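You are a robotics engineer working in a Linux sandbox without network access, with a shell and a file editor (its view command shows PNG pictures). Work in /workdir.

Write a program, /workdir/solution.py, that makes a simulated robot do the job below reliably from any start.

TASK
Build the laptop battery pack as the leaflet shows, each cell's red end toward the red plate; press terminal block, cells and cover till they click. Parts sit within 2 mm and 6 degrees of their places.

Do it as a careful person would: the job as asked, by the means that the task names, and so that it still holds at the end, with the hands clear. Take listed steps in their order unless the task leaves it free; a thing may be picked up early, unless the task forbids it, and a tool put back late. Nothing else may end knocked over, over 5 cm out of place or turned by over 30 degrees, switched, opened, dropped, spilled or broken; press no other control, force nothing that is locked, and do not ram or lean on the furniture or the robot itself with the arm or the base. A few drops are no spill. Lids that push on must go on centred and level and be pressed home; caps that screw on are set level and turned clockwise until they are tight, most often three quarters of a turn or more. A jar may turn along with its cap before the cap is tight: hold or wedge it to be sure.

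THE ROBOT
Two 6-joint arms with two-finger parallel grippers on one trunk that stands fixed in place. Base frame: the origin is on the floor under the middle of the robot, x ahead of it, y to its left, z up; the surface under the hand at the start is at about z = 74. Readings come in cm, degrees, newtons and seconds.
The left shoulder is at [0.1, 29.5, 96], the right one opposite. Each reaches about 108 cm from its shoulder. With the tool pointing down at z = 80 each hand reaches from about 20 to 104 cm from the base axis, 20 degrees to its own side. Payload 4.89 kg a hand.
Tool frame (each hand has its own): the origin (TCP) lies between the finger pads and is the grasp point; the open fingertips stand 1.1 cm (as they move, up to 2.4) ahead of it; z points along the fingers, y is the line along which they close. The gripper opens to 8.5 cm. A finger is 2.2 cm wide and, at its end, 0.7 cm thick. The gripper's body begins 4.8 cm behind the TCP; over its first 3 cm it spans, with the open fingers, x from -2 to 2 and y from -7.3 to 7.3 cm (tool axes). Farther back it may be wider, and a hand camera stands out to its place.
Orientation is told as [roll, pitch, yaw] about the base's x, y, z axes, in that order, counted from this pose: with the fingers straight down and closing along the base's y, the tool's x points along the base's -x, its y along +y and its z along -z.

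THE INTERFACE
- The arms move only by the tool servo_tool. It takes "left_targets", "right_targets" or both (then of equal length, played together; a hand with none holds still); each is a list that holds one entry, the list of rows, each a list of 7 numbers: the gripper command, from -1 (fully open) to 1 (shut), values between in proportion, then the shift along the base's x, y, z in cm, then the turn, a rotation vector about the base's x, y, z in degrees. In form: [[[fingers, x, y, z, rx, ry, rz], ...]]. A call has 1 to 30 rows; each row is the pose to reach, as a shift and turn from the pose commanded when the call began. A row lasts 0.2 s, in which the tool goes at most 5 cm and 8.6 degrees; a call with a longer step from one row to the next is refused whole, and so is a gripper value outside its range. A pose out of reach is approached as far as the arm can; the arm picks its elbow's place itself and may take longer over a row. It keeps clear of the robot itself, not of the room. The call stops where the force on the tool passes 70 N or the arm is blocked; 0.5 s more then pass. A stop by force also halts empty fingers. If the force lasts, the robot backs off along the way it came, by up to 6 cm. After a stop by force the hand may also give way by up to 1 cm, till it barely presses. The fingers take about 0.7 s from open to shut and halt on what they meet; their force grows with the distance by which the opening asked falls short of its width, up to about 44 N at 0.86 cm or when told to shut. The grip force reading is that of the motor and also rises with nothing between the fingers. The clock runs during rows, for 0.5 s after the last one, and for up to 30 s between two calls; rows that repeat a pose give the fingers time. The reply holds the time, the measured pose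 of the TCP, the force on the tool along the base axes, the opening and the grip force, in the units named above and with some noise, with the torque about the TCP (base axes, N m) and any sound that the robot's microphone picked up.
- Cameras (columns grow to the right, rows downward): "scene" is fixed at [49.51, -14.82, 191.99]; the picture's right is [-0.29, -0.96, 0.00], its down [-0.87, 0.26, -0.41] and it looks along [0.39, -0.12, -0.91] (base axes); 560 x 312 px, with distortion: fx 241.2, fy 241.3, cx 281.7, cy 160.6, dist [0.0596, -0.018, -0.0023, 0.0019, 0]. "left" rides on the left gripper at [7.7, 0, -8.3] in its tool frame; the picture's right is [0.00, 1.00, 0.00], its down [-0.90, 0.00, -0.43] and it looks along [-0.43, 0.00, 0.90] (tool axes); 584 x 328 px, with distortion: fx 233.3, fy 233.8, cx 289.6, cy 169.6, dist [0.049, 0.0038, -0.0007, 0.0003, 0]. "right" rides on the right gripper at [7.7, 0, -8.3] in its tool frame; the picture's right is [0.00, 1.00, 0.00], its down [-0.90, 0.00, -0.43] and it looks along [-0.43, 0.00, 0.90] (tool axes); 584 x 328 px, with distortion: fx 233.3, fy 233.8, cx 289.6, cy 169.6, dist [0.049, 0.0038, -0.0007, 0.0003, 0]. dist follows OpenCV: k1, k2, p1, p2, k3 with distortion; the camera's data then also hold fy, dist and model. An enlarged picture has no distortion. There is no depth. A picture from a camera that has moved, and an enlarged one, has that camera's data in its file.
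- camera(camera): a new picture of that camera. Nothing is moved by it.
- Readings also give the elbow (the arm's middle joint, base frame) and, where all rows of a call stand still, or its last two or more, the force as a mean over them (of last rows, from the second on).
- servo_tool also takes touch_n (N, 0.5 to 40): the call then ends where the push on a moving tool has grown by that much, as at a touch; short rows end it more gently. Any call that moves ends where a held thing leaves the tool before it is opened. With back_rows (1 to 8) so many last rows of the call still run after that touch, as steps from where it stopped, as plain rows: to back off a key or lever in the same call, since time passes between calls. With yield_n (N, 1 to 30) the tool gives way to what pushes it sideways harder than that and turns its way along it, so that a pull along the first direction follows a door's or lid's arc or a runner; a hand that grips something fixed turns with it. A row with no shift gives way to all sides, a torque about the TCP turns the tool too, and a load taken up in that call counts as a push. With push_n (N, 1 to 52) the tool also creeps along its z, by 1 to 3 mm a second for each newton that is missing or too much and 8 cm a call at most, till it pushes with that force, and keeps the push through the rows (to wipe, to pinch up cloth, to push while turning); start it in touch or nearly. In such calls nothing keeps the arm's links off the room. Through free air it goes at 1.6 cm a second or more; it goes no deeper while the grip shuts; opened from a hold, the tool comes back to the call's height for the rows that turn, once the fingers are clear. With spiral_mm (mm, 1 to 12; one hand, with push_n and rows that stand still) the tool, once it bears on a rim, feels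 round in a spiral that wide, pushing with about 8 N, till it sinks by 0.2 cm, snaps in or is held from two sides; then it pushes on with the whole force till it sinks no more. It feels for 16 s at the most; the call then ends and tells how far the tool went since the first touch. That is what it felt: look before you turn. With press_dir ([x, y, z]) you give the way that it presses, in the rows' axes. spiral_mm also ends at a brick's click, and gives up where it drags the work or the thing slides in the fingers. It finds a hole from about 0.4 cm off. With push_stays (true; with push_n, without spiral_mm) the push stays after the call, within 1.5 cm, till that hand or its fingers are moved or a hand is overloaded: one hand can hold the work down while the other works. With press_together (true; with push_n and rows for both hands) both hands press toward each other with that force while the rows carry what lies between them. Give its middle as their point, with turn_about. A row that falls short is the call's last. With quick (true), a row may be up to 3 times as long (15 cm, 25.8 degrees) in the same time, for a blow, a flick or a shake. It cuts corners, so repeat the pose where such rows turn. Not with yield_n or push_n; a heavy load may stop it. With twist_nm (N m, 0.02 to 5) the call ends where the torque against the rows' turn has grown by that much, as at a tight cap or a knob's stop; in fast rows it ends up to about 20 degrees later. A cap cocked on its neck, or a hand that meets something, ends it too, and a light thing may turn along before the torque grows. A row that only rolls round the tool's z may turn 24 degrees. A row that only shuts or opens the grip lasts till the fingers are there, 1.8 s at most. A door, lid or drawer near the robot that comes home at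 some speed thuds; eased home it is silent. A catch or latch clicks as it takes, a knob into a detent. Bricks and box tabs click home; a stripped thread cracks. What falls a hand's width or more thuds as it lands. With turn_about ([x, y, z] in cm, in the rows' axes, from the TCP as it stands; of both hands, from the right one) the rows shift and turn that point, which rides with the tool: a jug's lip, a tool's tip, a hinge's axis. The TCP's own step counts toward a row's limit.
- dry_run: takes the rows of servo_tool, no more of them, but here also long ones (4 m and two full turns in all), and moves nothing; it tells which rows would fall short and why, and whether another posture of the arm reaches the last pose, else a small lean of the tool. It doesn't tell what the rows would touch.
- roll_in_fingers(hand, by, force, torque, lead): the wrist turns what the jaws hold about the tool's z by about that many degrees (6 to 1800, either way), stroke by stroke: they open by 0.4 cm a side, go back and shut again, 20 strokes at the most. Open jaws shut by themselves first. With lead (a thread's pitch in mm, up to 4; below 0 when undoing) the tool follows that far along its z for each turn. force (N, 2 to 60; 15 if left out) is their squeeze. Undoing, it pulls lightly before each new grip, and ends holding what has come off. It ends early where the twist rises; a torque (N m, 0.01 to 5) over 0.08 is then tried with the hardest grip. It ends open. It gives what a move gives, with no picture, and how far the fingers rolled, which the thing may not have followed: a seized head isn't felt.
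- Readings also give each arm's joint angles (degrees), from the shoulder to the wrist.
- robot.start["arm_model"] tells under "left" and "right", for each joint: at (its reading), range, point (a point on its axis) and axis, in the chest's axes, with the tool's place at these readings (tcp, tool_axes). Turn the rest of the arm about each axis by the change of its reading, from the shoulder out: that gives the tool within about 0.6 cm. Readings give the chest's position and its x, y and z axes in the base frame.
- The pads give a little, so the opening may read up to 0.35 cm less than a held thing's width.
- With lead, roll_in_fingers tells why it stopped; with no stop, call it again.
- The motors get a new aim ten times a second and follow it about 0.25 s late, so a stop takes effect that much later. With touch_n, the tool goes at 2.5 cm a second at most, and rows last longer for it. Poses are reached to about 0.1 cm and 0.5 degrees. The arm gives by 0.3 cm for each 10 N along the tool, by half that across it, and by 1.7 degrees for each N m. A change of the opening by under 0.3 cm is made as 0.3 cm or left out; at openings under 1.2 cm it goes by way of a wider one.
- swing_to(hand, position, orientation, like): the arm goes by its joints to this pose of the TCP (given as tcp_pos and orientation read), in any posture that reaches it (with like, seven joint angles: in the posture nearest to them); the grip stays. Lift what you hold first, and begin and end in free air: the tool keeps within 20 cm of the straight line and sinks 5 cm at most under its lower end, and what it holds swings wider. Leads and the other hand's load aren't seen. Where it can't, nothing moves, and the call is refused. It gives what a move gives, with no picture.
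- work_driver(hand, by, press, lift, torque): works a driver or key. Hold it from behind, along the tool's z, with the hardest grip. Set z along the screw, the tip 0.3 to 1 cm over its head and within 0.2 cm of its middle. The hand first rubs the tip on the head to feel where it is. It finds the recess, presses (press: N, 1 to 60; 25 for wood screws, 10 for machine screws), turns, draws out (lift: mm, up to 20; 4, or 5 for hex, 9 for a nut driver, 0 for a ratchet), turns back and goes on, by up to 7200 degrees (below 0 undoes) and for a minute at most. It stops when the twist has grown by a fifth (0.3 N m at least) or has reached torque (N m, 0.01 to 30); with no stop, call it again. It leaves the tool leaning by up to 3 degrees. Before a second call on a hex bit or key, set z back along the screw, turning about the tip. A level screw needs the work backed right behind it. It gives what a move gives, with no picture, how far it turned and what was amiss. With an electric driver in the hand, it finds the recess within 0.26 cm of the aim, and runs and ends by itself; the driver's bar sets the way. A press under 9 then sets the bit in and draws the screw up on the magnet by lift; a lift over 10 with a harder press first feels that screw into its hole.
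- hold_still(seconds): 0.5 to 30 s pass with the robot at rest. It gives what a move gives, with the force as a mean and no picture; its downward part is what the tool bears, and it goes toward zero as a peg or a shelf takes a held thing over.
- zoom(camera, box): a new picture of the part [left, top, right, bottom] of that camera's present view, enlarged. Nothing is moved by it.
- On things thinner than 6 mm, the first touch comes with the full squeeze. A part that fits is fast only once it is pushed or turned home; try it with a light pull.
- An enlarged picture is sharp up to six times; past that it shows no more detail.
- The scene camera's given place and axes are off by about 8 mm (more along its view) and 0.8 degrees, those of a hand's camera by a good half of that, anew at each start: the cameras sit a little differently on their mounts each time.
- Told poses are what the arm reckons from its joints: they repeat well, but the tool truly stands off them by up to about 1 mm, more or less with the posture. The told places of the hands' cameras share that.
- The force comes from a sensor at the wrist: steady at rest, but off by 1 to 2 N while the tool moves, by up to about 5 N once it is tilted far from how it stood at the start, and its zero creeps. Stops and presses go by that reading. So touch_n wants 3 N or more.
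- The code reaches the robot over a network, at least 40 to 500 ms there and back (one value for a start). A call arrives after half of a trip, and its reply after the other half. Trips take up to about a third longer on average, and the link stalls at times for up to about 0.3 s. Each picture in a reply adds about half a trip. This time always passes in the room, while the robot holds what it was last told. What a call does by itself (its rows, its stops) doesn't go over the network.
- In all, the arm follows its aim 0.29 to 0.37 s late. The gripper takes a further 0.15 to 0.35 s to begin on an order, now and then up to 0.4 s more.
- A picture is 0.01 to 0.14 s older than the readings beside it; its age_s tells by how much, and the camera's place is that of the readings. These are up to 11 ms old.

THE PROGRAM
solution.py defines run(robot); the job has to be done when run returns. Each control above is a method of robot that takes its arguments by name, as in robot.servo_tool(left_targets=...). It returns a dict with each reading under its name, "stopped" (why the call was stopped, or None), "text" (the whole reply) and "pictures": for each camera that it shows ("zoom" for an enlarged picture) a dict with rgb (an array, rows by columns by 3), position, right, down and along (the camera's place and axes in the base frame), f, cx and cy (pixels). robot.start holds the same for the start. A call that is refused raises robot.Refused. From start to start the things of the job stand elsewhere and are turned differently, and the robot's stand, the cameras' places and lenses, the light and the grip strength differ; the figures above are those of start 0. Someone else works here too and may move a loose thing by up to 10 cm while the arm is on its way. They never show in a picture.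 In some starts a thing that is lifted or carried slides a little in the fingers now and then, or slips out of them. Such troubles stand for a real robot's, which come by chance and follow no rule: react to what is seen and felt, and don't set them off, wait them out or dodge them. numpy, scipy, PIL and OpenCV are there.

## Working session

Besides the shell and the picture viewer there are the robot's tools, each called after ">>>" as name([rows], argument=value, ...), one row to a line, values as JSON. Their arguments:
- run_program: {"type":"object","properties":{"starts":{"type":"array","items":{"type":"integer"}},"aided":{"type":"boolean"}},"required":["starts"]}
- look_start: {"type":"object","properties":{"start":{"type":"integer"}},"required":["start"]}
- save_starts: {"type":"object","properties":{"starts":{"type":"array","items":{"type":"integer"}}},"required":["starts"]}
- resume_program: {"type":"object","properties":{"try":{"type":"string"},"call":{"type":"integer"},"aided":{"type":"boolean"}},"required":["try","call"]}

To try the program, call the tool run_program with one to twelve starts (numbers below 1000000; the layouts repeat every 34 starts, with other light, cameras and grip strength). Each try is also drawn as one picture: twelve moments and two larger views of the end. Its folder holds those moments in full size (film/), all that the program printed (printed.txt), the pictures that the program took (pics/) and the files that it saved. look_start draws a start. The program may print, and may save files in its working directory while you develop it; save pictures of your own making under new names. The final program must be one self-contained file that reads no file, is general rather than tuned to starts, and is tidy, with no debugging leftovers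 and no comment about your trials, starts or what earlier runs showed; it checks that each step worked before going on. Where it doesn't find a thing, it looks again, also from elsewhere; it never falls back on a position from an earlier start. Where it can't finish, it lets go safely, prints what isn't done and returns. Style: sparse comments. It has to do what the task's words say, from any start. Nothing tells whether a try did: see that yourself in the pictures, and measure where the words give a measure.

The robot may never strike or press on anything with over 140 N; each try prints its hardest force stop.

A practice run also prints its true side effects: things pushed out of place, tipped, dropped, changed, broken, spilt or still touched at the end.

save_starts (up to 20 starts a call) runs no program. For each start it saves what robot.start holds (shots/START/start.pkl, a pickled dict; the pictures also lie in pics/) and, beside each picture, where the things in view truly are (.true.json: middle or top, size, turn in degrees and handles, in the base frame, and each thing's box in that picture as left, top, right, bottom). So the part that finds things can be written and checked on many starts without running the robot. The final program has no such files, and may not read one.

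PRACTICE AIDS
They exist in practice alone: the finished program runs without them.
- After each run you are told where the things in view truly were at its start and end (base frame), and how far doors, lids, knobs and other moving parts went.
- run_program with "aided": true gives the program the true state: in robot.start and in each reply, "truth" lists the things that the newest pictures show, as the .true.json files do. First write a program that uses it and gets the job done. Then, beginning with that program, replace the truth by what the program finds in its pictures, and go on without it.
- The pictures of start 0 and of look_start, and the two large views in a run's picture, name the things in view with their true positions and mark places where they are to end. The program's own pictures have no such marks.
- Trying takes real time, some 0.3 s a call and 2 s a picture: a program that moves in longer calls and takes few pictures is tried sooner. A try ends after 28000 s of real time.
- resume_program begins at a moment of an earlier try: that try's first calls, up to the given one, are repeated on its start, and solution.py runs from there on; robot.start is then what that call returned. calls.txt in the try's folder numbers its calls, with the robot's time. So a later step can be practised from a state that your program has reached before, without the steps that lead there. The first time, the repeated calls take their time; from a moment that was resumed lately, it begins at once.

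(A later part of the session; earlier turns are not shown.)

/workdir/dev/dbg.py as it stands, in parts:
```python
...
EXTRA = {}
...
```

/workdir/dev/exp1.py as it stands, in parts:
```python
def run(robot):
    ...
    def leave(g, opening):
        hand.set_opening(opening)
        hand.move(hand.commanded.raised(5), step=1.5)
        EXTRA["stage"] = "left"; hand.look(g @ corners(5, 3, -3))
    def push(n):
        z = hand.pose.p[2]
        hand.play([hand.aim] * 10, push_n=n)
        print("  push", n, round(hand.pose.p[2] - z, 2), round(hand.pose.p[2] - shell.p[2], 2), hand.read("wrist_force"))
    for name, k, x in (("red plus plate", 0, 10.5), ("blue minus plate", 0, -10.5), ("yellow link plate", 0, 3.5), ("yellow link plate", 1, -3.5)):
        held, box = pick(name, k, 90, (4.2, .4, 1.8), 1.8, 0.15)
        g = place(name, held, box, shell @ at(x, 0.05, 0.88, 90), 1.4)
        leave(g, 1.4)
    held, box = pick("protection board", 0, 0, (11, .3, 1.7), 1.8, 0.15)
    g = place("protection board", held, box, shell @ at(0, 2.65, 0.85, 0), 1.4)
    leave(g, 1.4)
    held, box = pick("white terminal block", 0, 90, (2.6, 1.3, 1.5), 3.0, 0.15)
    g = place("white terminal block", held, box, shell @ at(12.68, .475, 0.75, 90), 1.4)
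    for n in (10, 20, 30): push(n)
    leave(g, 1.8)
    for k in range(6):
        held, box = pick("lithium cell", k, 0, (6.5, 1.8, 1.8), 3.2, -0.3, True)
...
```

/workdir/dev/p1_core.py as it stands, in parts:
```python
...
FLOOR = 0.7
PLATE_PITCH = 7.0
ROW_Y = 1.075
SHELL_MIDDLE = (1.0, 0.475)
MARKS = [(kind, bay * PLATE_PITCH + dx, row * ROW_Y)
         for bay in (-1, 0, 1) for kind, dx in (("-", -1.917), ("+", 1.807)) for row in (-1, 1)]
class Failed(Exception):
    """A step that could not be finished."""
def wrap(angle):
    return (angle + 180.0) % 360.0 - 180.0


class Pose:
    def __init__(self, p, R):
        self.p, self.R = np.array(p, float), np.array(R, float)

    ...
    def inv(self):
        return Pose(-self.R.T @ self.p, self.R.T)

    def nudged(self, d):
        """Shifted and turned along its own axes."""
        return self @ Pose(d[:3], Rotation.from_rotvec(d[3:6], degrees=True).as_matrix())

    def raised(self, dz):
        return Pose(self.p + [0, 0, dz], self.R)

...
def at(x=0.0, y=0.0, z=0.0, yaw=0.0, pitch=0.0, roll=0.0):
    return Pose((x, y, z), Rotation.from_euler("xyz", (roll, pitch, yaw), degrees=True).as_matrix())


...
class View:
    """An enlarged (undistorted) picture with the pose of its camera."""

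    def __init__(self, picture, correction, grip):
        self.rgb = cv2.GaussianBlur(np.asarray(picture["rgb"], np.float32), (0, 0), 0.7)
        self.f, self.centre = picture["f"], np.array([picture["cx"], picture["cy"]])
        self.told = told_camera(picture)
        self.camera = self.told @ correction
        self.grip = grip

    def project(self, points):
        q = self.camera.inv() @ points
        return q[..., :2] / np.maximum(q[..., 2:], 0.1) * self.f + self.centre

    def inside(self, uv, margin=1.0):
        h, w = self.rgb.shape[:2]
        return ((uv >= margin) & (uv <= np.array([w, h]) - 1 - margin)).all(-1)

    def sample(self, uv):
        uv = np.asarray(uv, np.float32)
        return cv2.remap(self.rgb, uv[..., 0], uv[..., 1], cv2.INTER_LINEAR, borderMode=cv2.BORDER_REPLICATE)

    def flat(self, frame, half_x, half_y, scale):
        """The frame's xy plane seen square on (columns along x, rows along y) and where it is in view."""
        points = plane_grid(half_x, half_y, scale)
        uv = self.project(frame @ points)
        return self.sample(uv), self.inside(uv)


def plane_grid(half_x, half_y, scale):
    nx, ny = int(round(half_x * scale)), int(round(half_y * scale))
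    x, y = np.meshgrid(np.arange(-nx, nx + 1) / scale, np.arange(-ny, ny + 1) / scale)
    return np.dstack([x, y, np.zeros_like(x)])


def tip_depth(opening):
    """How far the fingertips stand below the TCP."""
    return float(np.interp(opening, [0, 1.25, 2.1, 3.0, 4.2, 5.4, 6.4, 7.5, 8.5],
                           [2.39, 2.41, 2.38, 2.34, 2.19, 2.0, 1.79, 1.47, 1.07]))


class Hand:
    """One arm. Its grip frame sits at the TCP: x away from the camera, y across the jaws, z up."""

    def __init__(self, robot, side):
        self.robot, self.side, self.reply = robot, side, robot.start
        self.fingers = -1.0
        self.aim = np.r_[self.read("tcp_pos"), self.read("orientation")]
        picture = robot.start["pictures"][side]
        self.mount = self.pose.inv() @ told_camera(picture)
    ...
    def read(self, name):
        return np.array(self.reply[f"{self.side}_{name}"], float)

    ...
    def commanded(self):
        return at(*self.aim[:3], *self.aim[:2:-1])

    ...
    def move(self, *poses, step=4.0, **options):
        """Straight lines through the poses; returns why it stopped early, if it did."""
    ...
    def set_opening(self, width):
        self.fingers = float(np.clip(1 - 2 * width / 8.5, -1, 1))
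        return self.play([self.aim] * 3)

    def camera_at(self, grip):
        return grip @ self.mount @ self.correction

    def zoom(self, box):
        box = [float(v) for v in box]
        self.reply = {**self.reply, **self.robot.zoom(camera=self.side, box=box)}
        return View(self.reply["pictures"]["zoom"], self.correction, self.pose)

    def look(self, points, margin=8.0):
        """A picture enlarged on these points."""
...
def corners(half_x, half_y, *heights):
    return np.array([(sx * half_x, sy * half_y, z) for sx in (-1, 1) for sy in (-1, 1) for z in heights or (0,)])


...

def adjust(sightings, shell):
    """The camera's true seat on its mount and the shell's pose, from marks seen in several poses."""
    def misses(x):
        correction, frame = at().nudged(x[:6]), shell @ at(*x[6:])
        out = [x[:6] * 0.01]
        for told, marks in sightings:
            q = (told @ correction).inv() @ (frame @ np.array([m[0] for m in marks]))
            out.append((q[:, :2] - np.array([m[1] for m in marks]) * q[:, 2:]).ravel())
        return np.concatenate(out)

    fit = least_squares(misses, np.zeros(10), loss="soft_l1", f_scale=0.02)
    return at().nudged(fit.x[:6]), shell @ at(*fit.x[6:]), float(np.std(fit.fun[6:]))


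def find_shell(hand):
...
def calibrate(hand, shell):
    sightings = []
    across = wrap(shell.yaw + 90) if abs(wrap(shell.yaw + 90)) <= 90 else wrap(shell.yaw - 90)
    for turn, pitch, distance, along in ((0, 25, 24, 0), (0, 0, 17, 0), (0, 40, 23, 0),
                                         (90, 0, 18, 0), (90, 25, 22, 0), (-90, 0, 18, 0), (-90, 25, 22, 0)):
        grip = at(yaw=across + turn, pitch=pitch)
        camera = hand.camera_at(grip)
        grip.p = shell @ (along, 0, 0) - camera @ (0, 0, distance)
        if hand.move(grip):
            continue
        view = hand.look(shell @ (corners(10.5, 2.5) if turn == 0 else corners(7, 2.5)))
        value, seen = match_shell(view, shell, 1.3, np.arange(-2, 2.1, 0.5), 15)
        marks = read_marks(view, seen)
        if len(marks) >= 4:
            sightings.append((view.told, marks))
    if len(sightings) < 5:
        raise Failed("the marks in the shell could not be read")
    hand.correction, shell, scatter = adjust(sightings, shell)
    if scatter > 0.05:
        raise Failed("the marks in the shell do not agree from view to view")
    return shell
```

View /tmp/m.png

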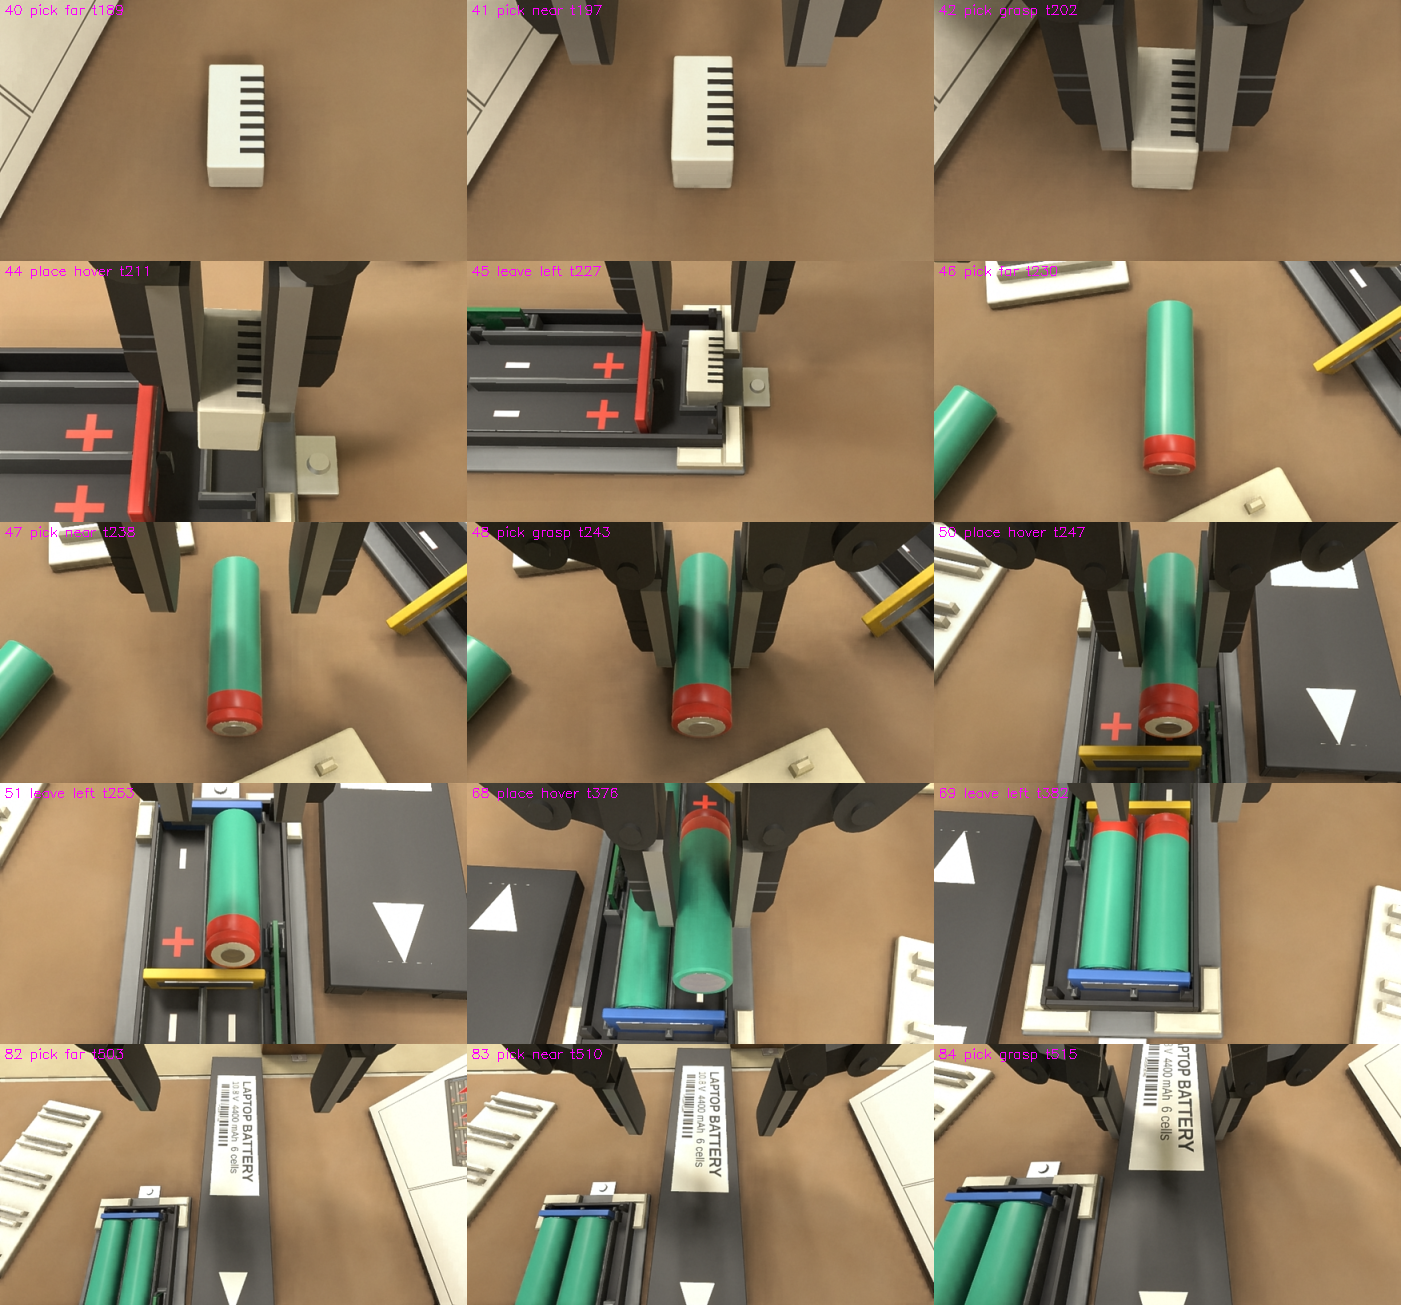

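```bash
cd /workdir && cat > dev/lib.py <<'E'
import sys,glob,pickle,os
import numpy as np,cv2
from PIL import Image
for f in ('p1_core','p2_see'):
    if os.path.exists(f'/workdir/dev/{f}.py'): exec(open(f'/workdir/dev/{f}.py').read())
np.set_printoptions(precision=2, suppress=True, linewidth=160)
Pose.__repr__ = lambda s: "(%.2f %.2f %.2f | %.1f %.1f %.1f)" % (*s.p, *s.angles)
def load(run,k):
    d=pickle.load(open(glob.glob(f'/workdir/runs/{run}/v{k:03d}_*.pkl')[0],'rb'))
    v=View(d['pic'],Pose(*d['corr']),Pose(*d['grip']),d['width'],d['extra'].get('balance',1.0)); v.d=d
    return v
def mont(ims,cols,sc=1,out='/tmp/m.png'):
    ims=[cv2.resize(np.clip(i,0,255).astype(np.uint8),None,fx=sc,fy=sc,interpolation=cv2.INTER_AREA) for i in ims]
    ims=[np.dstack([i]*3) if i.ndim==2 else i for i in ims]
    h=max(i.shape[0] for i in ims);w=max(i.shape[1] for i in ims)
    ims=[np.pad(i,((0,h-i.shape[0]),(0,w-i.shape[1]),(0,0))) for i in ims]
    while len(ims)%cols: ims.append(ims[0]*0)
    Image.fromarray(np.vstack([np.hstack(ims[i:i+cols]) for i in range(0,len(ims),cols)])).save(out)
E
python3 - <<'E'
exec(open('/workdir/dev/lib.py').read())
ims=[]
for s in (0,1,2,3,4,5,7,12,13,16,17,19):
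    out=[]
    for k in range(4):
        d=pickle.load(open(f'/workdir/runs/005_start{s}/s{k}.pkl','rb'))
        if not isinstance(d,dict): d=dict(zip(('pic','p','R','truth'),d))
        if s==0: print(k,d['p'],d['pic']['f'],d['pic']['cx'],d['pic']['cy']); ims.append(d['pic']['rgb'][::-1,::-1])
        v=View(d['pic'],at(),at())
        for t in d['truth']:
            P=at(*t['centre'],t['yaw'])
            if t['name']=='battery pack cover' and not out:
                g=P@(plane_grid(2,1.5,5)+[3.5,0,.6]); uv=v.project(g)
                if v.inside(uv).all():
                    c=np.median(v.sample(uv).reshape(-1,3),0)
                    w=v.sample(v.project(P@(plane_grid(4,1.5,5)+[-5,0,.6]))).reshape(-1,3); w=np.percentile(w,80,axis=0)
                    m=np.median(v.rgb[60:260,150:430].reshape(-1,3),0)
                    out=[c,c/c[1],w,m/m[1]]
    print(s,*out)
mont(ims,2)
E
```

```text
0 [ 54.04 -30.05 113.95] 238.9 290.1 168.7
1 [ 54.04 -30.05 113.95] 427.8 288.0 268.0
2 [ 53.99 -29.98 114.02] 238.9 290.1 168.7
3 [ 53.99 -29.98 114.02] 427.8 288.0 268.0
0 [124.95 119.84 111.95] [1.04 1.   0.93] [199.61 201.17 195.95] [1.15 1.   0.8 ]
1 [125.47 119.85 107.23] [1.05 1.   0.89] [205.28 201.72 187.43] [1.22 1.   0.75]
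2 [181.31 174.65 153.89] [1.04 1.   0.88] [196.12 190.34 170.27] [1.24 1.   0.7 ]
3 [98.81 83.7  59.62] [1.18 1.   0.71] [173.43 165.05 147.89] [1.23 1.   0.71]
4 [104.22 104.78 101.54] [0.99 1.   0.97] [222.84 223.88 216.75] [1.16 1.   0.79]
5 [167.53 168.26 162.69] [1.   1.   0.97] [215.97 217.96 210.34] [1.24 1.   0.72]
7 [157.07 156.49 151.5 ] [1.   1.   0.97] [207.7  206.99 199.53] [1.18 1.   0.77]
12 [201.09 193.88 178.2 ] [1.04 1.   0.92] [236.41 229.75 213.83] [1.28 1.   0.75]
13 [95.44 78.42 66.94] [1.22 1.   0.85] [212.84 202.11 185.  ] [1.24 1.   0.73]
16 [129.67 118.97 107.19] [1.09 1.   0.9 ] [201.1  192.77 181.9 ] [1.3  1.   0.74]
17 [136.35 132.09 125.8 ] [1.03 1.   0.95] [194.98 192.01 183.72] [1.23 1.   0.77]
19 [194.43 182.15 165.39] [1.07 1.   0.91] [200.8  189.36 173.57] [1.26 1.   0.72]
```

View /tmp/m.png

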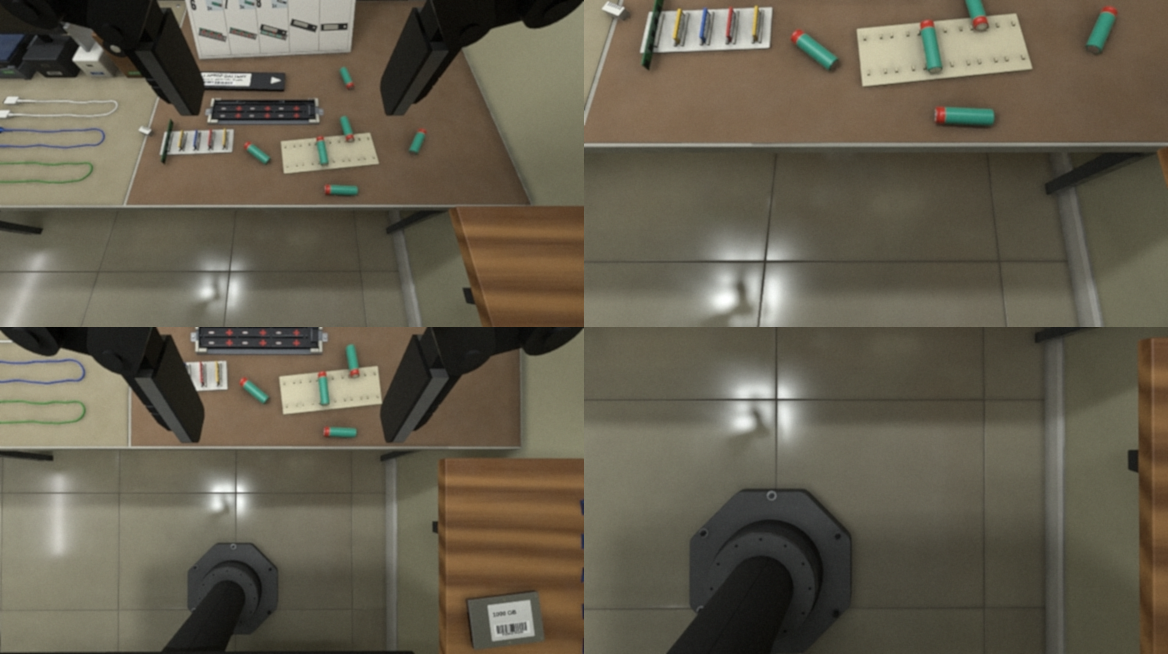

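```bash
cd /workdir && python3 - <<'E'
import re
s=open('dev/p1_core.py').read()
s=s.replace('''    def __init__(self, picture, correction, grip):
        self.rgb''','''    def __init__(self, picture, correction, grip, opening):
        self.rgb''').replace('''        self.grip = grip

    def project''','''        self.grip = grip
        self.clear = self.past_fingers(opening)

    def past_fingers(self, opening):
        """1 where the hand's own fingers hide nothing."""
        clear = np.ones(self.rgb.shape[:2], np.float32)
        for low, high in finger_boxes(opening, 0.05):
            box = (low + high) / 2 + corners(1, 1, -1, 1) * (high - low) / 2
            for side in (-1, 1):
                uv = np.clip(self.project(self.grip @ (box * (1, side, 1))), -2e4, 2e4)
                cv2.fillConvexPoly(clear, cv2.convexHull(np.round(uv).astype(np.int32)), 0)
        return clear

    def project''').replace('''    def sample(self, uv):
        uv = np.asarray(uv, np.float32)
        return cv2.remap(self.rgb, uv[..., 0], uv[..., 1], cv2.INTER_LINEAR, borderMode=cv2.BORDER_REPLICATE)
''','''    def sample(self, uv):
        """Colours at these pixels, and whether they are in plain view."""
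        u, v = np.asarray(uv, np.float32).transpose(2, 0, 1)
        return (cv2.remap(self.rgb, u, v, cv2.INTER_LINEAR, borderMode=cv2.BORDER_REPLICATE),
                cv2.remap(self.clear, u, v, cv2.INTER_LINEAR, borderValue=0) > 0.99)

    def rays(self, uv):
        return np.concatenate([(uv - self.centre) / self.f, np.ones_like(uv[..., :1])], -1) @ self.camera.R.T
''').replace('''        points = plane_grid(half_x, half_y, scale)
        uv = self.project(frame @ points)
        return self.sample(uv), self.inside(uv)
''','''        return self.sample(self.project(frame @ plane_grid(half_x, half_y, scale)))
''').replace('''    def inside(self, uv, margin=1.0):
        h, w = self.rgb.shape[:2]
        return ((uv >= margin) & (uv <= np.array([w, h]) - 1 - margin)).all(-1)

''','').replace('''class Hand:''','''def finger_boxes(opening, margin=0.0):
    """Pad, back and knuckle of the finger on the grip frame's +y side, as lowest and highest corners."""
    y, z = opening / 2, -tip_depth(opening)
    boxes = (((-1.1, y, z), (1.1, y + 0.65, z + 3.8)),
             ((-1.1, y + 0.6, z + 0.62), (1.1, y + 1.28, z + 3.8)),
             ((-1.8, y, z + 3.7), (1.8, y + 1.4, z + 5.0)),
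             ((-1.0, y + 1.2, z + 3.8), (1.0, y + 3.2, z + 5.2)),
             ((-1.8, min(y, 1.5), z + 5.0), (1.8, max(y + 3.5, 6.0), 7.0)))
    return [(np.subtract(low, margin), np.add(high, margin)) for low, high in boxes]


class Hand:''').replace('self.correction, self.pose)','self.correction, self.pose, self.opening)')
open('dev/p1_core.py','w').write(s)
s=open('dev/lib.py').read().replace(",d['width'],d['extra'].get('balance',1.0))",",d['width'])")
open('dev/lib.py','w').write(s)
E
python3 - <<'E'
exec(open('/workdir/dev/lib.py').read())
R='006_start5'
def tr(v,name,near=None):
    ts=[t for t in v.d['truth'] if name in t['name']]
    t=min(ts,key=lambda t:np.linalg.norm(np.subtract(t['centre'],v.grip.p)))
    print(t); return at(*t['centre'],t['yaw'])
ims=[]
for k in (82,83):
    v=load(R,k);P=tr(v,'cover'); rgb,seen=v.flat(P@at(z=.6+.1),13.5,3.4,50); rgb[~seen]*=.5;ims.append(rgb[::-1])
row=[]
for k in (40,41):
    v=load(R,k);P=tr(v,'block')@at(yaw=90); rgb,seen=v.flat(P@at(z=.75+.1),1.65,1.1,150);row.append(rgb[::-1])
ims.append(np.hstack(row))
v=load(R,84);im=v.rgb.copy();im[v.clear<.5]+=(60,0,0);v=load(R,12);im2=v.rgb.copy();im2[v.clear<.5]+=(60,0,0);ims.append(np.hstack([im,im2])[::-1,::-1])
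mont(ims,1)
E
```

```text
{'name': 'battery pack cover', 'centre': [75.0, -16.4, 74.6], 'size': [24.8, 5.6, 1.2], 'yaw': -92.0, 'tilt': 0, 'foot_top_z': [74.0, 75.2]}
{'name': 'battery pack cover', 'centre': [75.0, -16.4, 74.6], 'size': [24.8, 5.6, 1.2], 'yaw': -92.0, 'tilt': 0, 'foot_top_z': [74.0, 75.2]}
{'name': 'white terminal block', 'centre': [84.9, -37.6, 74.7], 'size': [1.3, 2.6, 1.5], 'yaw': -158.0, 'tilt': 0, 'foot_top_z': [74.0, 75.5]}
{'name': 'white terminal block', 'centre': [84.9, -37.6, 74.7], 'size': [1.3, 2.6, 1.5], 'yaw': -158.0, 'tilt': 0, 'foot_top_z': [74.0, 75.5]}
```

View /tmp/m.png

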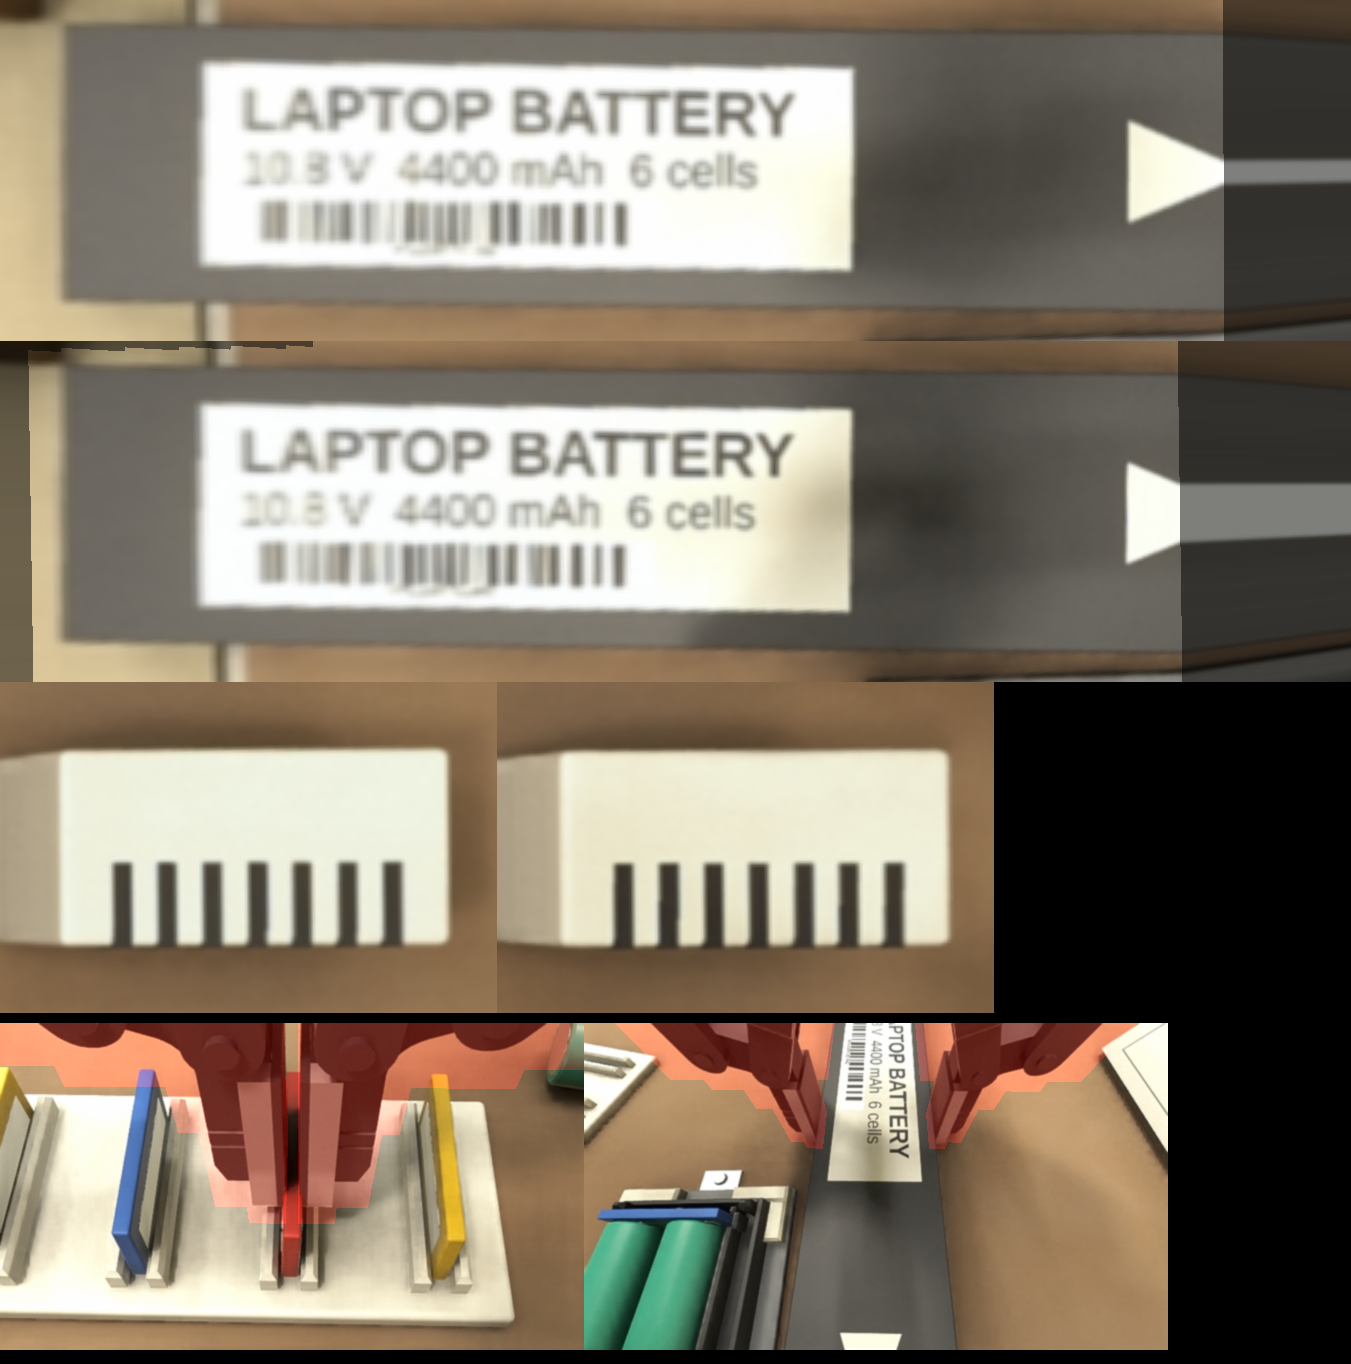

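```bash
cd /workdir && cat > dev/p2_see.py <<'E'


# ---------------------------------------------------------------- seeing the parts

HUES = {"red": (4, 14, 0.5), "yellow": (46, 10, 0.54), "blue": (222, 24, 0.25),
        "teal": (160, 20, 0.2), "green": (135, 22, 0.3)}
CELL_RADIUS, CELL_BAND = 0.91, 2.35
LABEL = [(-9.5, -2.0), (3.5, -2.0), (3.5, 2.0), (-9.5, 2.0)]
ARROW = [(9.0, -1.0), (11.4, 0.0), (9.0, 1.0)]


class Part:
    """A part's own frame: at its middle, x along it (toward a cell's red end, the cover's arrow), z up."""

    def __init__(self, name, paint, size):
        self.name, self.paint, self.half = name, paint, np.array(size) / 2

    def box(self, margin=0.0):
        x, y, z = self.half + margin
        return corners(x, y, -z, z)


RED, BLUE, LINK = (Part(name, paint, (4.2, 0.4, 1.76)) for name, paint in (
    ("plus plate", "red"), ("minus plate", "blue"), ("link plate", "yellow")))
BOARD = Part("protection board", "green", (11.0, 0.3, 1.7))
BLOCK = Part("terminal block", "white", (2.6, 1.3, 1.5))
CELL = Part("cell", "teal", (6.5, 2 * CELL_RADIUS, 2 * CELL_RADIUS))
COVER = Part("cover", "dark", (24.8, 5.6, 1.2))


def ramp(value, zero, one):
    return np.clip((value - zero) / (one - zero), 0, 1)


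def likeness(rgb, paint):
    hue, saturation, value = cv2.split(cv2.cvtColor(np.float32(rgb / 255), cv2.COLOR_RGB2HSV))
    if paint == "white":
        return ramp(value, 0.3, 0.7) * ramp(saturation, 0.38, 0.24)
    if paint == "dark":
        return ramp(value, 0.7, 0.45) * ramp(saturation, 0.35, 0.22)
    middle, spread, pale = HUES[paint]
    return (ramp(np.abs(wrap(hue - middle)), spread + 4, spread - 4)
            * ramp(saturation, pale - 0.08, pale + 0.08) * ramp(value, 0.04, 0.1))


def unit(v):
    return v / np.maximum(np.linalg.norm(v, axis=-1, keepdims=True), 1e-9)


def segment(paint, a, b, inner, crease=False):
    """Edge samples: (paint on the inner side, is it a crease, points, tangents, steps toward that side)."""
    a, b = np.array(a, float), np.array(b, float)
    length = np.linalg.norm(b - a)
    n = int(np.clip(length / 0.4 + 3, 4, 16))
    points = a + (b - a) * np.linspace(0, 1, n + 2)[1:-1, None]
    return paint, crease, points, np.tile(unit(b - a), (n, 1)), np.tile(unit(inner - (a + b) / 2), (n, 1))


def arc(paint, x, radius, first, last, axial, radial):
    angle = np.linspace(first, last, 11)[1:-1]
    out = np.c_[0 * angle, np.cos(angle), np.sin(angle)]
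    return paint, False, out * radius + (x, 0, 0), np.cross((1, 0, 0), out), out * radial + (axial, 0, 0)


def polygon(paint, points):
    points = np.array(points, float)
    return [segment(paint, a, b, points.mean(0)) for a, b in zip(points, np.roll(points, -1, 0))]


def box_outline(part, eye, creases=True, bevel=0.03):
    edges = []
    for a in range(3):
        b, c = (a + 1) % 3, (a + 2) % 3
        for sb, sc in ((-1, -1), (-1, 1), (1, -1), (1, 1)):
            sign = np.zeros(3)
            sign[[b, c]] = sb, sc
            facing = int((sign * eye > part.half).sum())
            if facing == 1 or facing == 2 and creases:
                middle, along = sign * (part.half - bevel), np.eye(3)[a]
                out = unit(np.cross(along, eye - middle)) if facing == 1 else unit(sign)
                out *= np.sign(out @ sign)
                middle = middle + bevel * out
                reach = along * part.half
                edges.append(segment(part.paint, middle - reach, middle + reach, middle - sign, facing == 2))
    return edges


def cell_outline(eye):
    length, radius = CELL.half[0], CELL_RADIUS
    front = np.arctan2(eye[2], eye[1])
    spread = np.arccos(min(radius / np.hypot(*eye[1:]), 1.0))
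    edges = [arc("red", CELL_BAND, radius, front - spread, front + spread, 1, 0)]
    for angle in (front - spread, front + spread):
        rim = np.array([0, np.cos(angle), np.sin(angle)]) * radius
        for paint, first, last in (("teal", -length, CELL_BAND), ("red", CELL_BAND, length)):
            edges.append(segment(paint, rim + (first, 0, 0), rim + (last, 0, 0), ((first + last) / 2, 0, 0)))
    for paint, end in (("teal", -1), ("red", 1)):
        x = end * (length - 0.02)
        if end * eye[0] > length:
            edges.append(arc(paint, x, radius - 0.02, front + spread, front - spread + 2 * np.pi, 0, -1))
        else:
            edges.append(arc(paint, x, radius - 0.02, front - spread, front + spread, -end, 0))
    return edges


def outline(part, eye):
    """The edges of a part that show from this point of its own frame."""
    if part is CELL:
        return cell_outline(eye)
    edges = box_outline(part, eye, creases=part is not COVER)
    _, y, z = part.half
    if part is COVER and eye[2] > z:
        edges += polygon("white", [(*p, z) for p in LABEL]) + polygon("white", [(*p, z) for p in ARROW])
    if part is BLOCK:
        for shows, (y0, z0), (y1, z1) in ((eye[2] > z + 2, (-y, z), (-0.1, z)), (eye[1] < -y - 2, (-y, z), (-y, 0.0))):
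            for x in np.arange(-3, 4) * 0.3 if shows else ():
                for side in (-1, 1):
                    edge = x + side * 0.06
                    edges.append(segment("white", (edge, y0, z0), (edge, y1, z1), (edge + side, (y0 + y1) / 2, (z0 + z1) / 2)))
    return edges


def find_edges(view, part, pose, reach):
    """Searches across each edge of the model. Gives the points in plain view, the normals of the
    planes from the camera through the edges found there, and how much each one counts (0: none found)."""
    edges = outline(part, pose.inv() @ view.camera.p)
    points, tangents, inward = (np.concatenate([e[k] for e in edges]) for k in (2, 3, 4))
    paints, creases = (np.concatenate([[e[k]] * len(e[2]) for e in edges]) for k in (0, 1))
    uv = view.project(pose @ points)
    along = unit(view.project(pose @ (points + 0.01 * tangents)) - uv)
    across = along[:, ::-1] * (1, -1)
    across *= np.where(((view.project(pose @ (points + 0.01 * inward)) - uv) * across).sum(1) > 0, -1, 1)[:, None]
    scale = view.f / np.linalg.norm(pose @ points - view.camera.p, axis=1)
    step = np.maximum(reach * scale / 16, 0.7)[:, None]
    index = np.arange(-20, 21)
    rgb, seen = view.sample(uv[:, None] + (step * index)[..., None] * across[:, None])
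    like = np.zeros(seen.shape)
    for paint in set(paints):
        like[paints == paint] = likeness(rgb[paints == paint], paint)

    def shifted(values, k):
        return values[:, 4 + k:37 + k]

    inner, outer = (sum(shifted(like, side * k) for k in (2, 3, 4)) / 3 for side in (-1, 1))
    slope = np.pad(np.linalg.norm(rgb[:, 2:] - rgb[:, :-2], axis=2), ((0, 0), (1, 1)))
    before, here, after = (shifted(slope, k) for k in (-1, 0, 1))
    fits = np.where(creases[:, None], np.minimum(inner, outer), inner - outer)
    usable = shifted(seen, -3) & shifted(seen, 3) & (here >= before) & (here > after) & (fits > 0.25) & (here > 4)
    offset = step * index[4:-4] / scale[:, None]
    score = usable * fits * np.sqrt(here) * np.exp(-0.8 * (offset / reach) ** 2)
    rows, best = np.arange(len(uv)), score.argmax(1)
    fine = 0.5 * (before - after)[rows, best] / np.minimum((before - 2 * here + after)[rows, best], -1e-6)
    found = uv + step * (best - 16 + np.clip(fine, -1, 1))[:, None] * across
    normals = unit(np.cross(view.rays(found), view.rays(found + along)))
    counts = (score[rows, best] > 1e-3) * np.where(creases, 0.4, 1.0)
    keep = (seen[:, 20] | (counts > 0)) & ((counts > 0) | ~creases)
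    return points[keep], normals[keep], counts[keep]


def track(part, pose, views, slack, reaches=(0.5, 0.25, 0.12), axes=None):
    """Fits the part's edges to the views. slack: how far it may be off along and about the axes
    (level ones by default). Gives the pose and the share of its edges that were found there."""
    axes = at(yaw=pose.yaw).R if axes is None else axes
    stiffness = 0.03 / (np.array(slack, float) * np.repeat([1, np.pi / 180], 3))
    start, change, share = pose, np.zeros(6), 0.0
    for reach in reaches:
        found = [(*find_edges(view, part, pose, reach), view.camera.p) for view in views]
        points, normals, counts = (np.concatenate([f[k] for f in found]) for k in range(3))
        eyes = np.concatenate([np.tile(f[3], (len(f[0]), 1)) for f in found])
        if (counts > 0).sum() < 4:
            return pose, 0.0
        for softness in (0.6, 0.4, 0.25, 0.25):
            miss = ((pose @ points - eyes) * normals).sum(1)
            weight = np.sqrt(counts) / (1 + (miss / (softness * reach)) ** 2)
            rows = np.c_[normals @ axes, np.cross(points @ pose.R.T, normals) @ axes] * weight[:, None]
            firm = stiffness * max(1.0, reach / 0.25)
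            change += np.linalg.lstsq(np.r_[rows, np.diag(firm)], -np.r_[miss * weight, firm * change], rcond=None)[0]
            pose = Pose(start.p + axes @ change[:3], Rotation.from_rotvec(axes @ change[3:]).as_matrix() @ start.R)
        miss = ((pose @ points - eyes) * normals).sum(1)
        share = float(((counts > 0) & (np.abs(miss) < max(0.06, 0.3 * reach))).mean())
    return pose, share
E
cat >> dev/lib.py <<'E'
def draw(v,part,pose,reach=0.12,im=None):
    im=np.ascontiguousarray(np.clip(v.rgb,0,255).astype(np.uint8)) if im is None else im
    pts,n,c=find_edges(v,part,pose,reach)
    miss=np.abs(((pose@pts-v.camera.p)*n).sum(1))
    for p,ci,m in zip(v.project(pose@pts),c,miss):
        cv2.circle(im,(int(p[0]*8),int(p[1]*8)),10,(255,0,255) if ci==0 else (0,0,255) if m>.06 else (255,255,255) if ci<1 else (0,255,255),-1,cv2.LINE_AA,3)
    return im
NAMES={'red plus plate':(RED,90),'blue minus plate':(BLUE,90),'yellow link plate':(LINK,90),'protection board':(BOARD,0),'white terminal block':(BLOCK,90),'lithium cell':(CELL,0),'battery pack cover':(COVER,0)}
def truths(T,name):
    return [at(*t['centre'],t['yaw']+NAMES[name][1]) for t in T if t['name']==name]
E
python3 - <<'E'
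exec(open('/workdir/dev/lib.py').read())
import time
R='006_start5';ims=[]
for k in (10,16,22,28,34,40,46,52,58,64,70,76,82):
    a,b=load(R,k),load(R,k+1);name=a.d['extra']['name'];part=NAMES[name][0]
    P=min(truths(b.d['truth'],name),key=lambda t:np.linalg.norm(t.p-b.grip.p))
    t=time.time()
    Q,s=track(part,P@at(.3,.2,0,3),[a,b],(2,2,.5,5,5,20))
    print(k,name,P,Q,round(s,2),'%.2f'%(time.time()-t))
    if k in (10,16,22,34,40,46,58,70,82): ims.append(draw(b,part,Q)[::-1,::-1])
mont(ims,3,.8)
E
```

```text
10 red plus plate (55.60 -20.70 75.40 | 0.0 0.0 -15.0) (55.72 -20.69 75.43 | 1.3 0.2 -15.7) 1.0 0.01
16 blue minus plate (56.50 -17.60 75.40 | 0.0 0.0 -15.0) (56.62 -17.63 75.39 | 0.1 -0.4 -15.3) 0.89 0.01
22 yellow link plate (54.80 -23.80 75.40 | 0.0 0.0 -15.0) (54.82 -23.73 75.52 | 1.9 0.3 -15.4) 0.99 0.01
28 yellow link plate (57.30 -14.50 75.40 | 0.0 0.0 -15.0) (57.43 -14.52 75.42 | 1.3 -0.1 -15.4) 0.98 0.02
34 protection board (58.20 -11.40 75.30 | 0.0 0.0 -15.0) (58.69 -11.45 74.63 | 0.0 4.6 -15.5) 0.72 0.02
40 white terminal block (84.90 -37.60 74.70 | 0.0 0.0 -68.0) (84.92 -37.66 74.85 | -0.2 14.7 -67.7) 0.68 0.02
46 lithium cell (56.70 -31.20 74.90 | 0.0 0.0 -116.0) (56.74 -31.25 75.05 | 2.1 -3.1 -115.8) 0.81 0.01
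52 lithium cell (47.30 -30.50 74.90 | 0.0 0.0 -144.0) (47.36 -30.62 75.25 | -4.1 -4.1 -144.4) 0.72 0.01
58 lithium cell (48.00 -41.90 74.90 | 0.0 0.0 -102.0) (48.04 -41.92 75.17 | -2.0 -3.6 -102.3) 0.73 0.01
64 lithium cell (67.20 -57.20 74.90 | 0.0 0.0 -9.0) (67.74 -57.24 73.98 | -0.4 -10.8 -10.3) 0.71 0.01
70 lithium cell (77.00 -48.10 74.90 | 0.0 0.0 61.0) (77.23 -47.60 74.16 | 5.8 1.8 60.8) 0.57 0.01
76 lithium cell (61.50 -66.00 74.90 | 0.0 0.0 -55.0) (61.91 -66.38 74.16 | 2.8 -3.4 -55.9) 0.69 0.01
82 battery pack cover (75.00 -16.40 74.60 | 0.0 0.0 -92.0) (75.05 -16.47 74.83 | -0.1 -0.7 -92.5) 0.95 0.01
```

View /tmp/m.png

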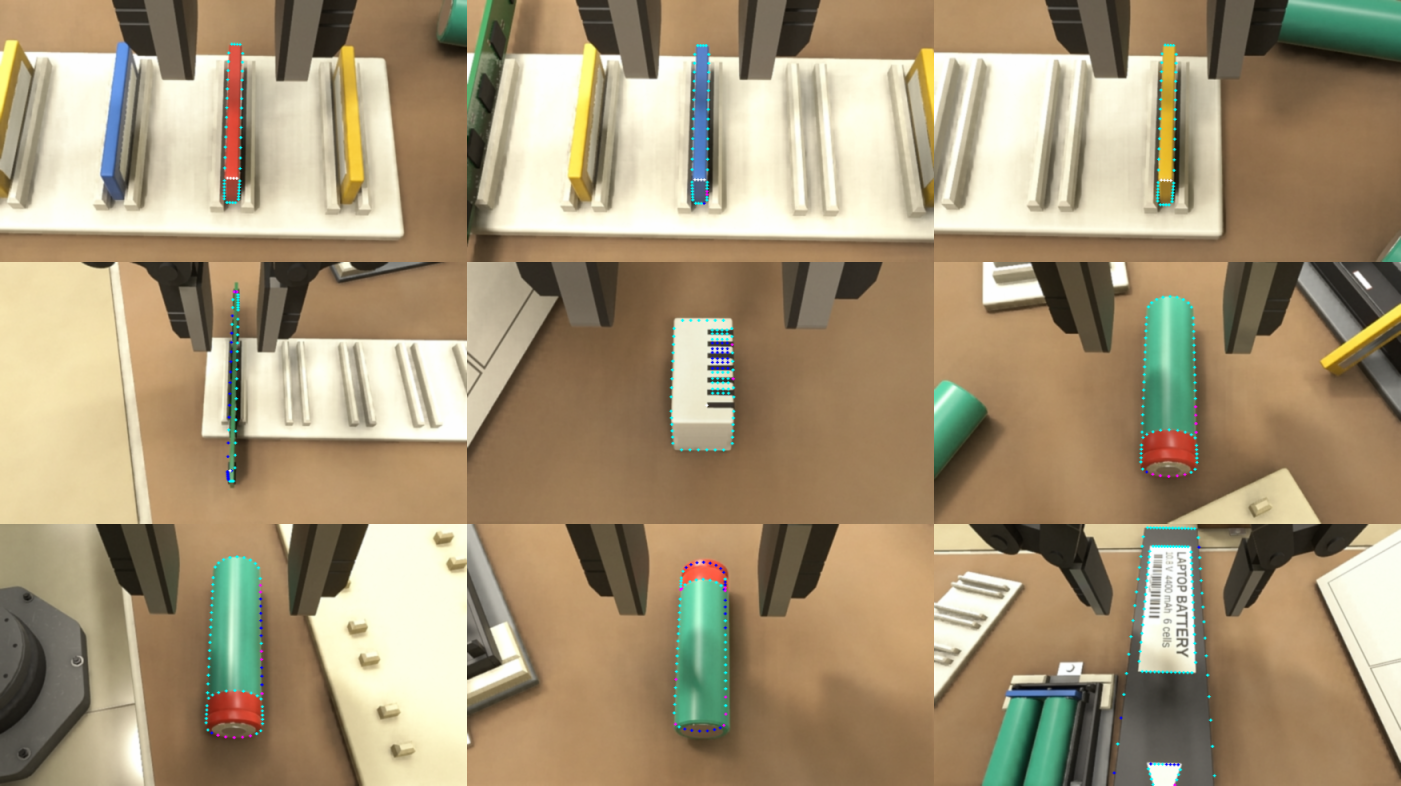

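```bash
cd /workdir && python3 - <<'E'
s=open('dev/p1_core.py').read()
s=s.replace('''ROW_Y = 1.075
''','''ROW_Y = 1.075
RIB_TOP = 0.8
''')
s=s.replace('''def adjust(sightings, shell):
    """The camera's true seat on its mount and the shell's pose, from marks seen in several poses."""
    def misses(x):
        correction, frame = at().nudged(x[:6]), shell @ at(*x[6:])
        out = [x[:6] * 0.01]
''','''def adjust(sightings, shell, floor_z=None):
    """The camera's true seat on its mount and the shell's pose, from marks seen in several poses."""
    def misses(x):
        correction, frame = at().nudged(x[:6]), shell @ at(*x[6:])
        out = [x[:6] * 0.01, [0.0 if floor_z is None else 5 * (frame.p[2] - floor_z)]]
''').replace("fit.fun[6:]","fit.fun[7:]")
s=s.replace('''        grip = at(yaw=across + turn, pitch=pitch)
        camera = hand.camera_at(grip)
        grip.p = shell @ (along, 0, 0) - camera @ (0, 0, distance)
        if hand.move(grip):
            continue
''','''        if hand.move(hand.facing(shell.p, across + turn, pitch, distance)):
            continue
''').replace('''    for turn, pitch, distance, along in ((0, 25, 24, 0), (0, 0, 17, 0), (0, 40, 23, 0),
                                         (90, 0, 18, 0), (90, 25, 22, 0), (-90, 0, 18, 0), (-90, 25, 22, 0)):
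''','''    for turn, pitch, distance in ((90, 25, 22), (90, 0, 18), (0, 25, 24), (0, 40, 23), (-90, 25, 22), (-90, 0, 18), (0, 0, 17)):
''')
s=s.replace('''        raise Failed("the marks in the shell do not agree from view to view")
    return shell''','''        raise Failed("the marks in the shell do not agree from view to view")
    rib = at(*shell.p[:2], shell.p[2] + RIB_TOP + tip_depth(0), across)
    hand.set_opening(0)
    hand.move(rib.raised(1.0))
    hand.touch(rib.raised(-0.5))
    floor_z = shell.p[2] + hand.pose.p[2] - rib.p[2]
    hand.move(rib.raised(5))
    if abs(floor_z - shell.p[2]) < 0.35:
        hand.correction, shell, _ = adjust(sightings, shell, floor_z)
    return shell''')
s=s.replace('''    def camera_at(self, grip):
        return grip @ self.mount @ self.correction
''','''    def touch(self, pose, force=4.0, step=0.25):
        return self.move(pose, step=step, touch_n=force)

    def camera_at(self, grip):
        return grip @ self.mount @ self.correction

    def facing(self, point, yaw, pitch, distance):
        """The grip pose from which the camera looks straight at the point."""
        grip = at(yaw=yaw, pitch=pitch)
        return Pose(point - self.camera_at(grip) @ (0, 0, distance), grip.R)
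''')
open('dev/p1_core.py','w').write(s)
E
cat > dev/exp3.py <<'E'

NAMES={'red plus plate':(RED,90),'blue minus plate':(BLUE,90),'yellow link plate':(LINK,90),'protection board':(BOARD,0),'white terminal block':(BLOCK,90),'lithium cell':(CELL,0),'battery pack cover':(COVER,0)}
def run(robot):
    left = Hand(robot, "left"); left.move(at(40, 38, 112))
    hand = Hand(robot, "right")
    hand.move(at(*hand.aim[:2], 112))
    T = list(robot.start["truth"])
    def upd():
        for t in hand.reply.get("truth") or []:
            if not any(t["name"] == u["name"] and np.linalg.norm(np.subtract(t["centre"], u["centre"])) < .5 for u in T): T.append(t)
    shell = find_shell(hand); print("coarse", shell)
    shell = calibrate(hand, shell); print("shell", shell, shell @ (1, .475, 0), hand.correction, [t for t in T if "shell" in t["name"]])
    EXTRA["shell"] = (shell.p, shell.R)
    hand.fingers = -1
    EXTRA["stage"] = "survey"
    hand.move(hand.commanded.raised(12))
    for x, y in ((-17, -12), (-17, 9), (21, 9), (21, -12)):
        spot = shell @ (x, y, -FLOOR)
        hand.move(hand.facing(spot + (6, 0, 0), 0, 14, 37))
        hand.look(at(*spot) @ corners(14, 24)); upd()
    done = {}
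    for t in list(T):
        name = t["name"]
        if name not in NAMES or done.get(name, 0) >= (3 if "cell" in name else 1): continue
        done[name] = done.get(name, 0) + 1
        part, off = NAMES[name]
        obj = at(*t["centre"], t["yaw"] + off)
        yaw = obj.yaw + (90 if part is BLOCK else 0)
        inward = (shell.p - obj.p)[:2]
        if at(yaw=yaw).R[:2, 0] @ inward > 0 and (abs(wrap(yaw + 180)) < 140) or abs(wrap(yaw)) > 140: yaw += 180
        g = at(*obj.p[:2], obj.p[2] + 2.39, yaw)
        EXTRA["name"] = name; EXTRA["obj"] = (obj.p, obj.R)
        side = np.sign(g.R[:2, 1] @ inward)
        hand.fingers = -1
        hand.move(at(*hand.aim[:2], max(86, hand.aim[2]), hand.aim[5]), g @ at(0, 9 * side, 8))
        EXTRA["stage"] = "side"; hand.look(obj @ part.box(1.5))
        hand.fingers = 1 - 2 * (min(7.6, 2 * part.half[0 if part is BLOCK else 1] + 1.4)) / 8.5
        hand.move(g.raised(8), g.raised(3.5))
        EXTRA["stage"] = "near"; hand.look(obj @ part.box(1.0))
        hand.move(g.raised(7), g @ at(0, 0, 7, 90 if abs(wrap(yaw + 90)) < abs(wrap(yaw - 90)) else -90))
        EXTRA["stage"] = "cross"; hand.look(obj @ part.box(0.5))
E
cat dev/p1_core.py dev/p2_see.py dev/dbg.py dev/exp3.py > solution.py
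```

```text
(no output)
```

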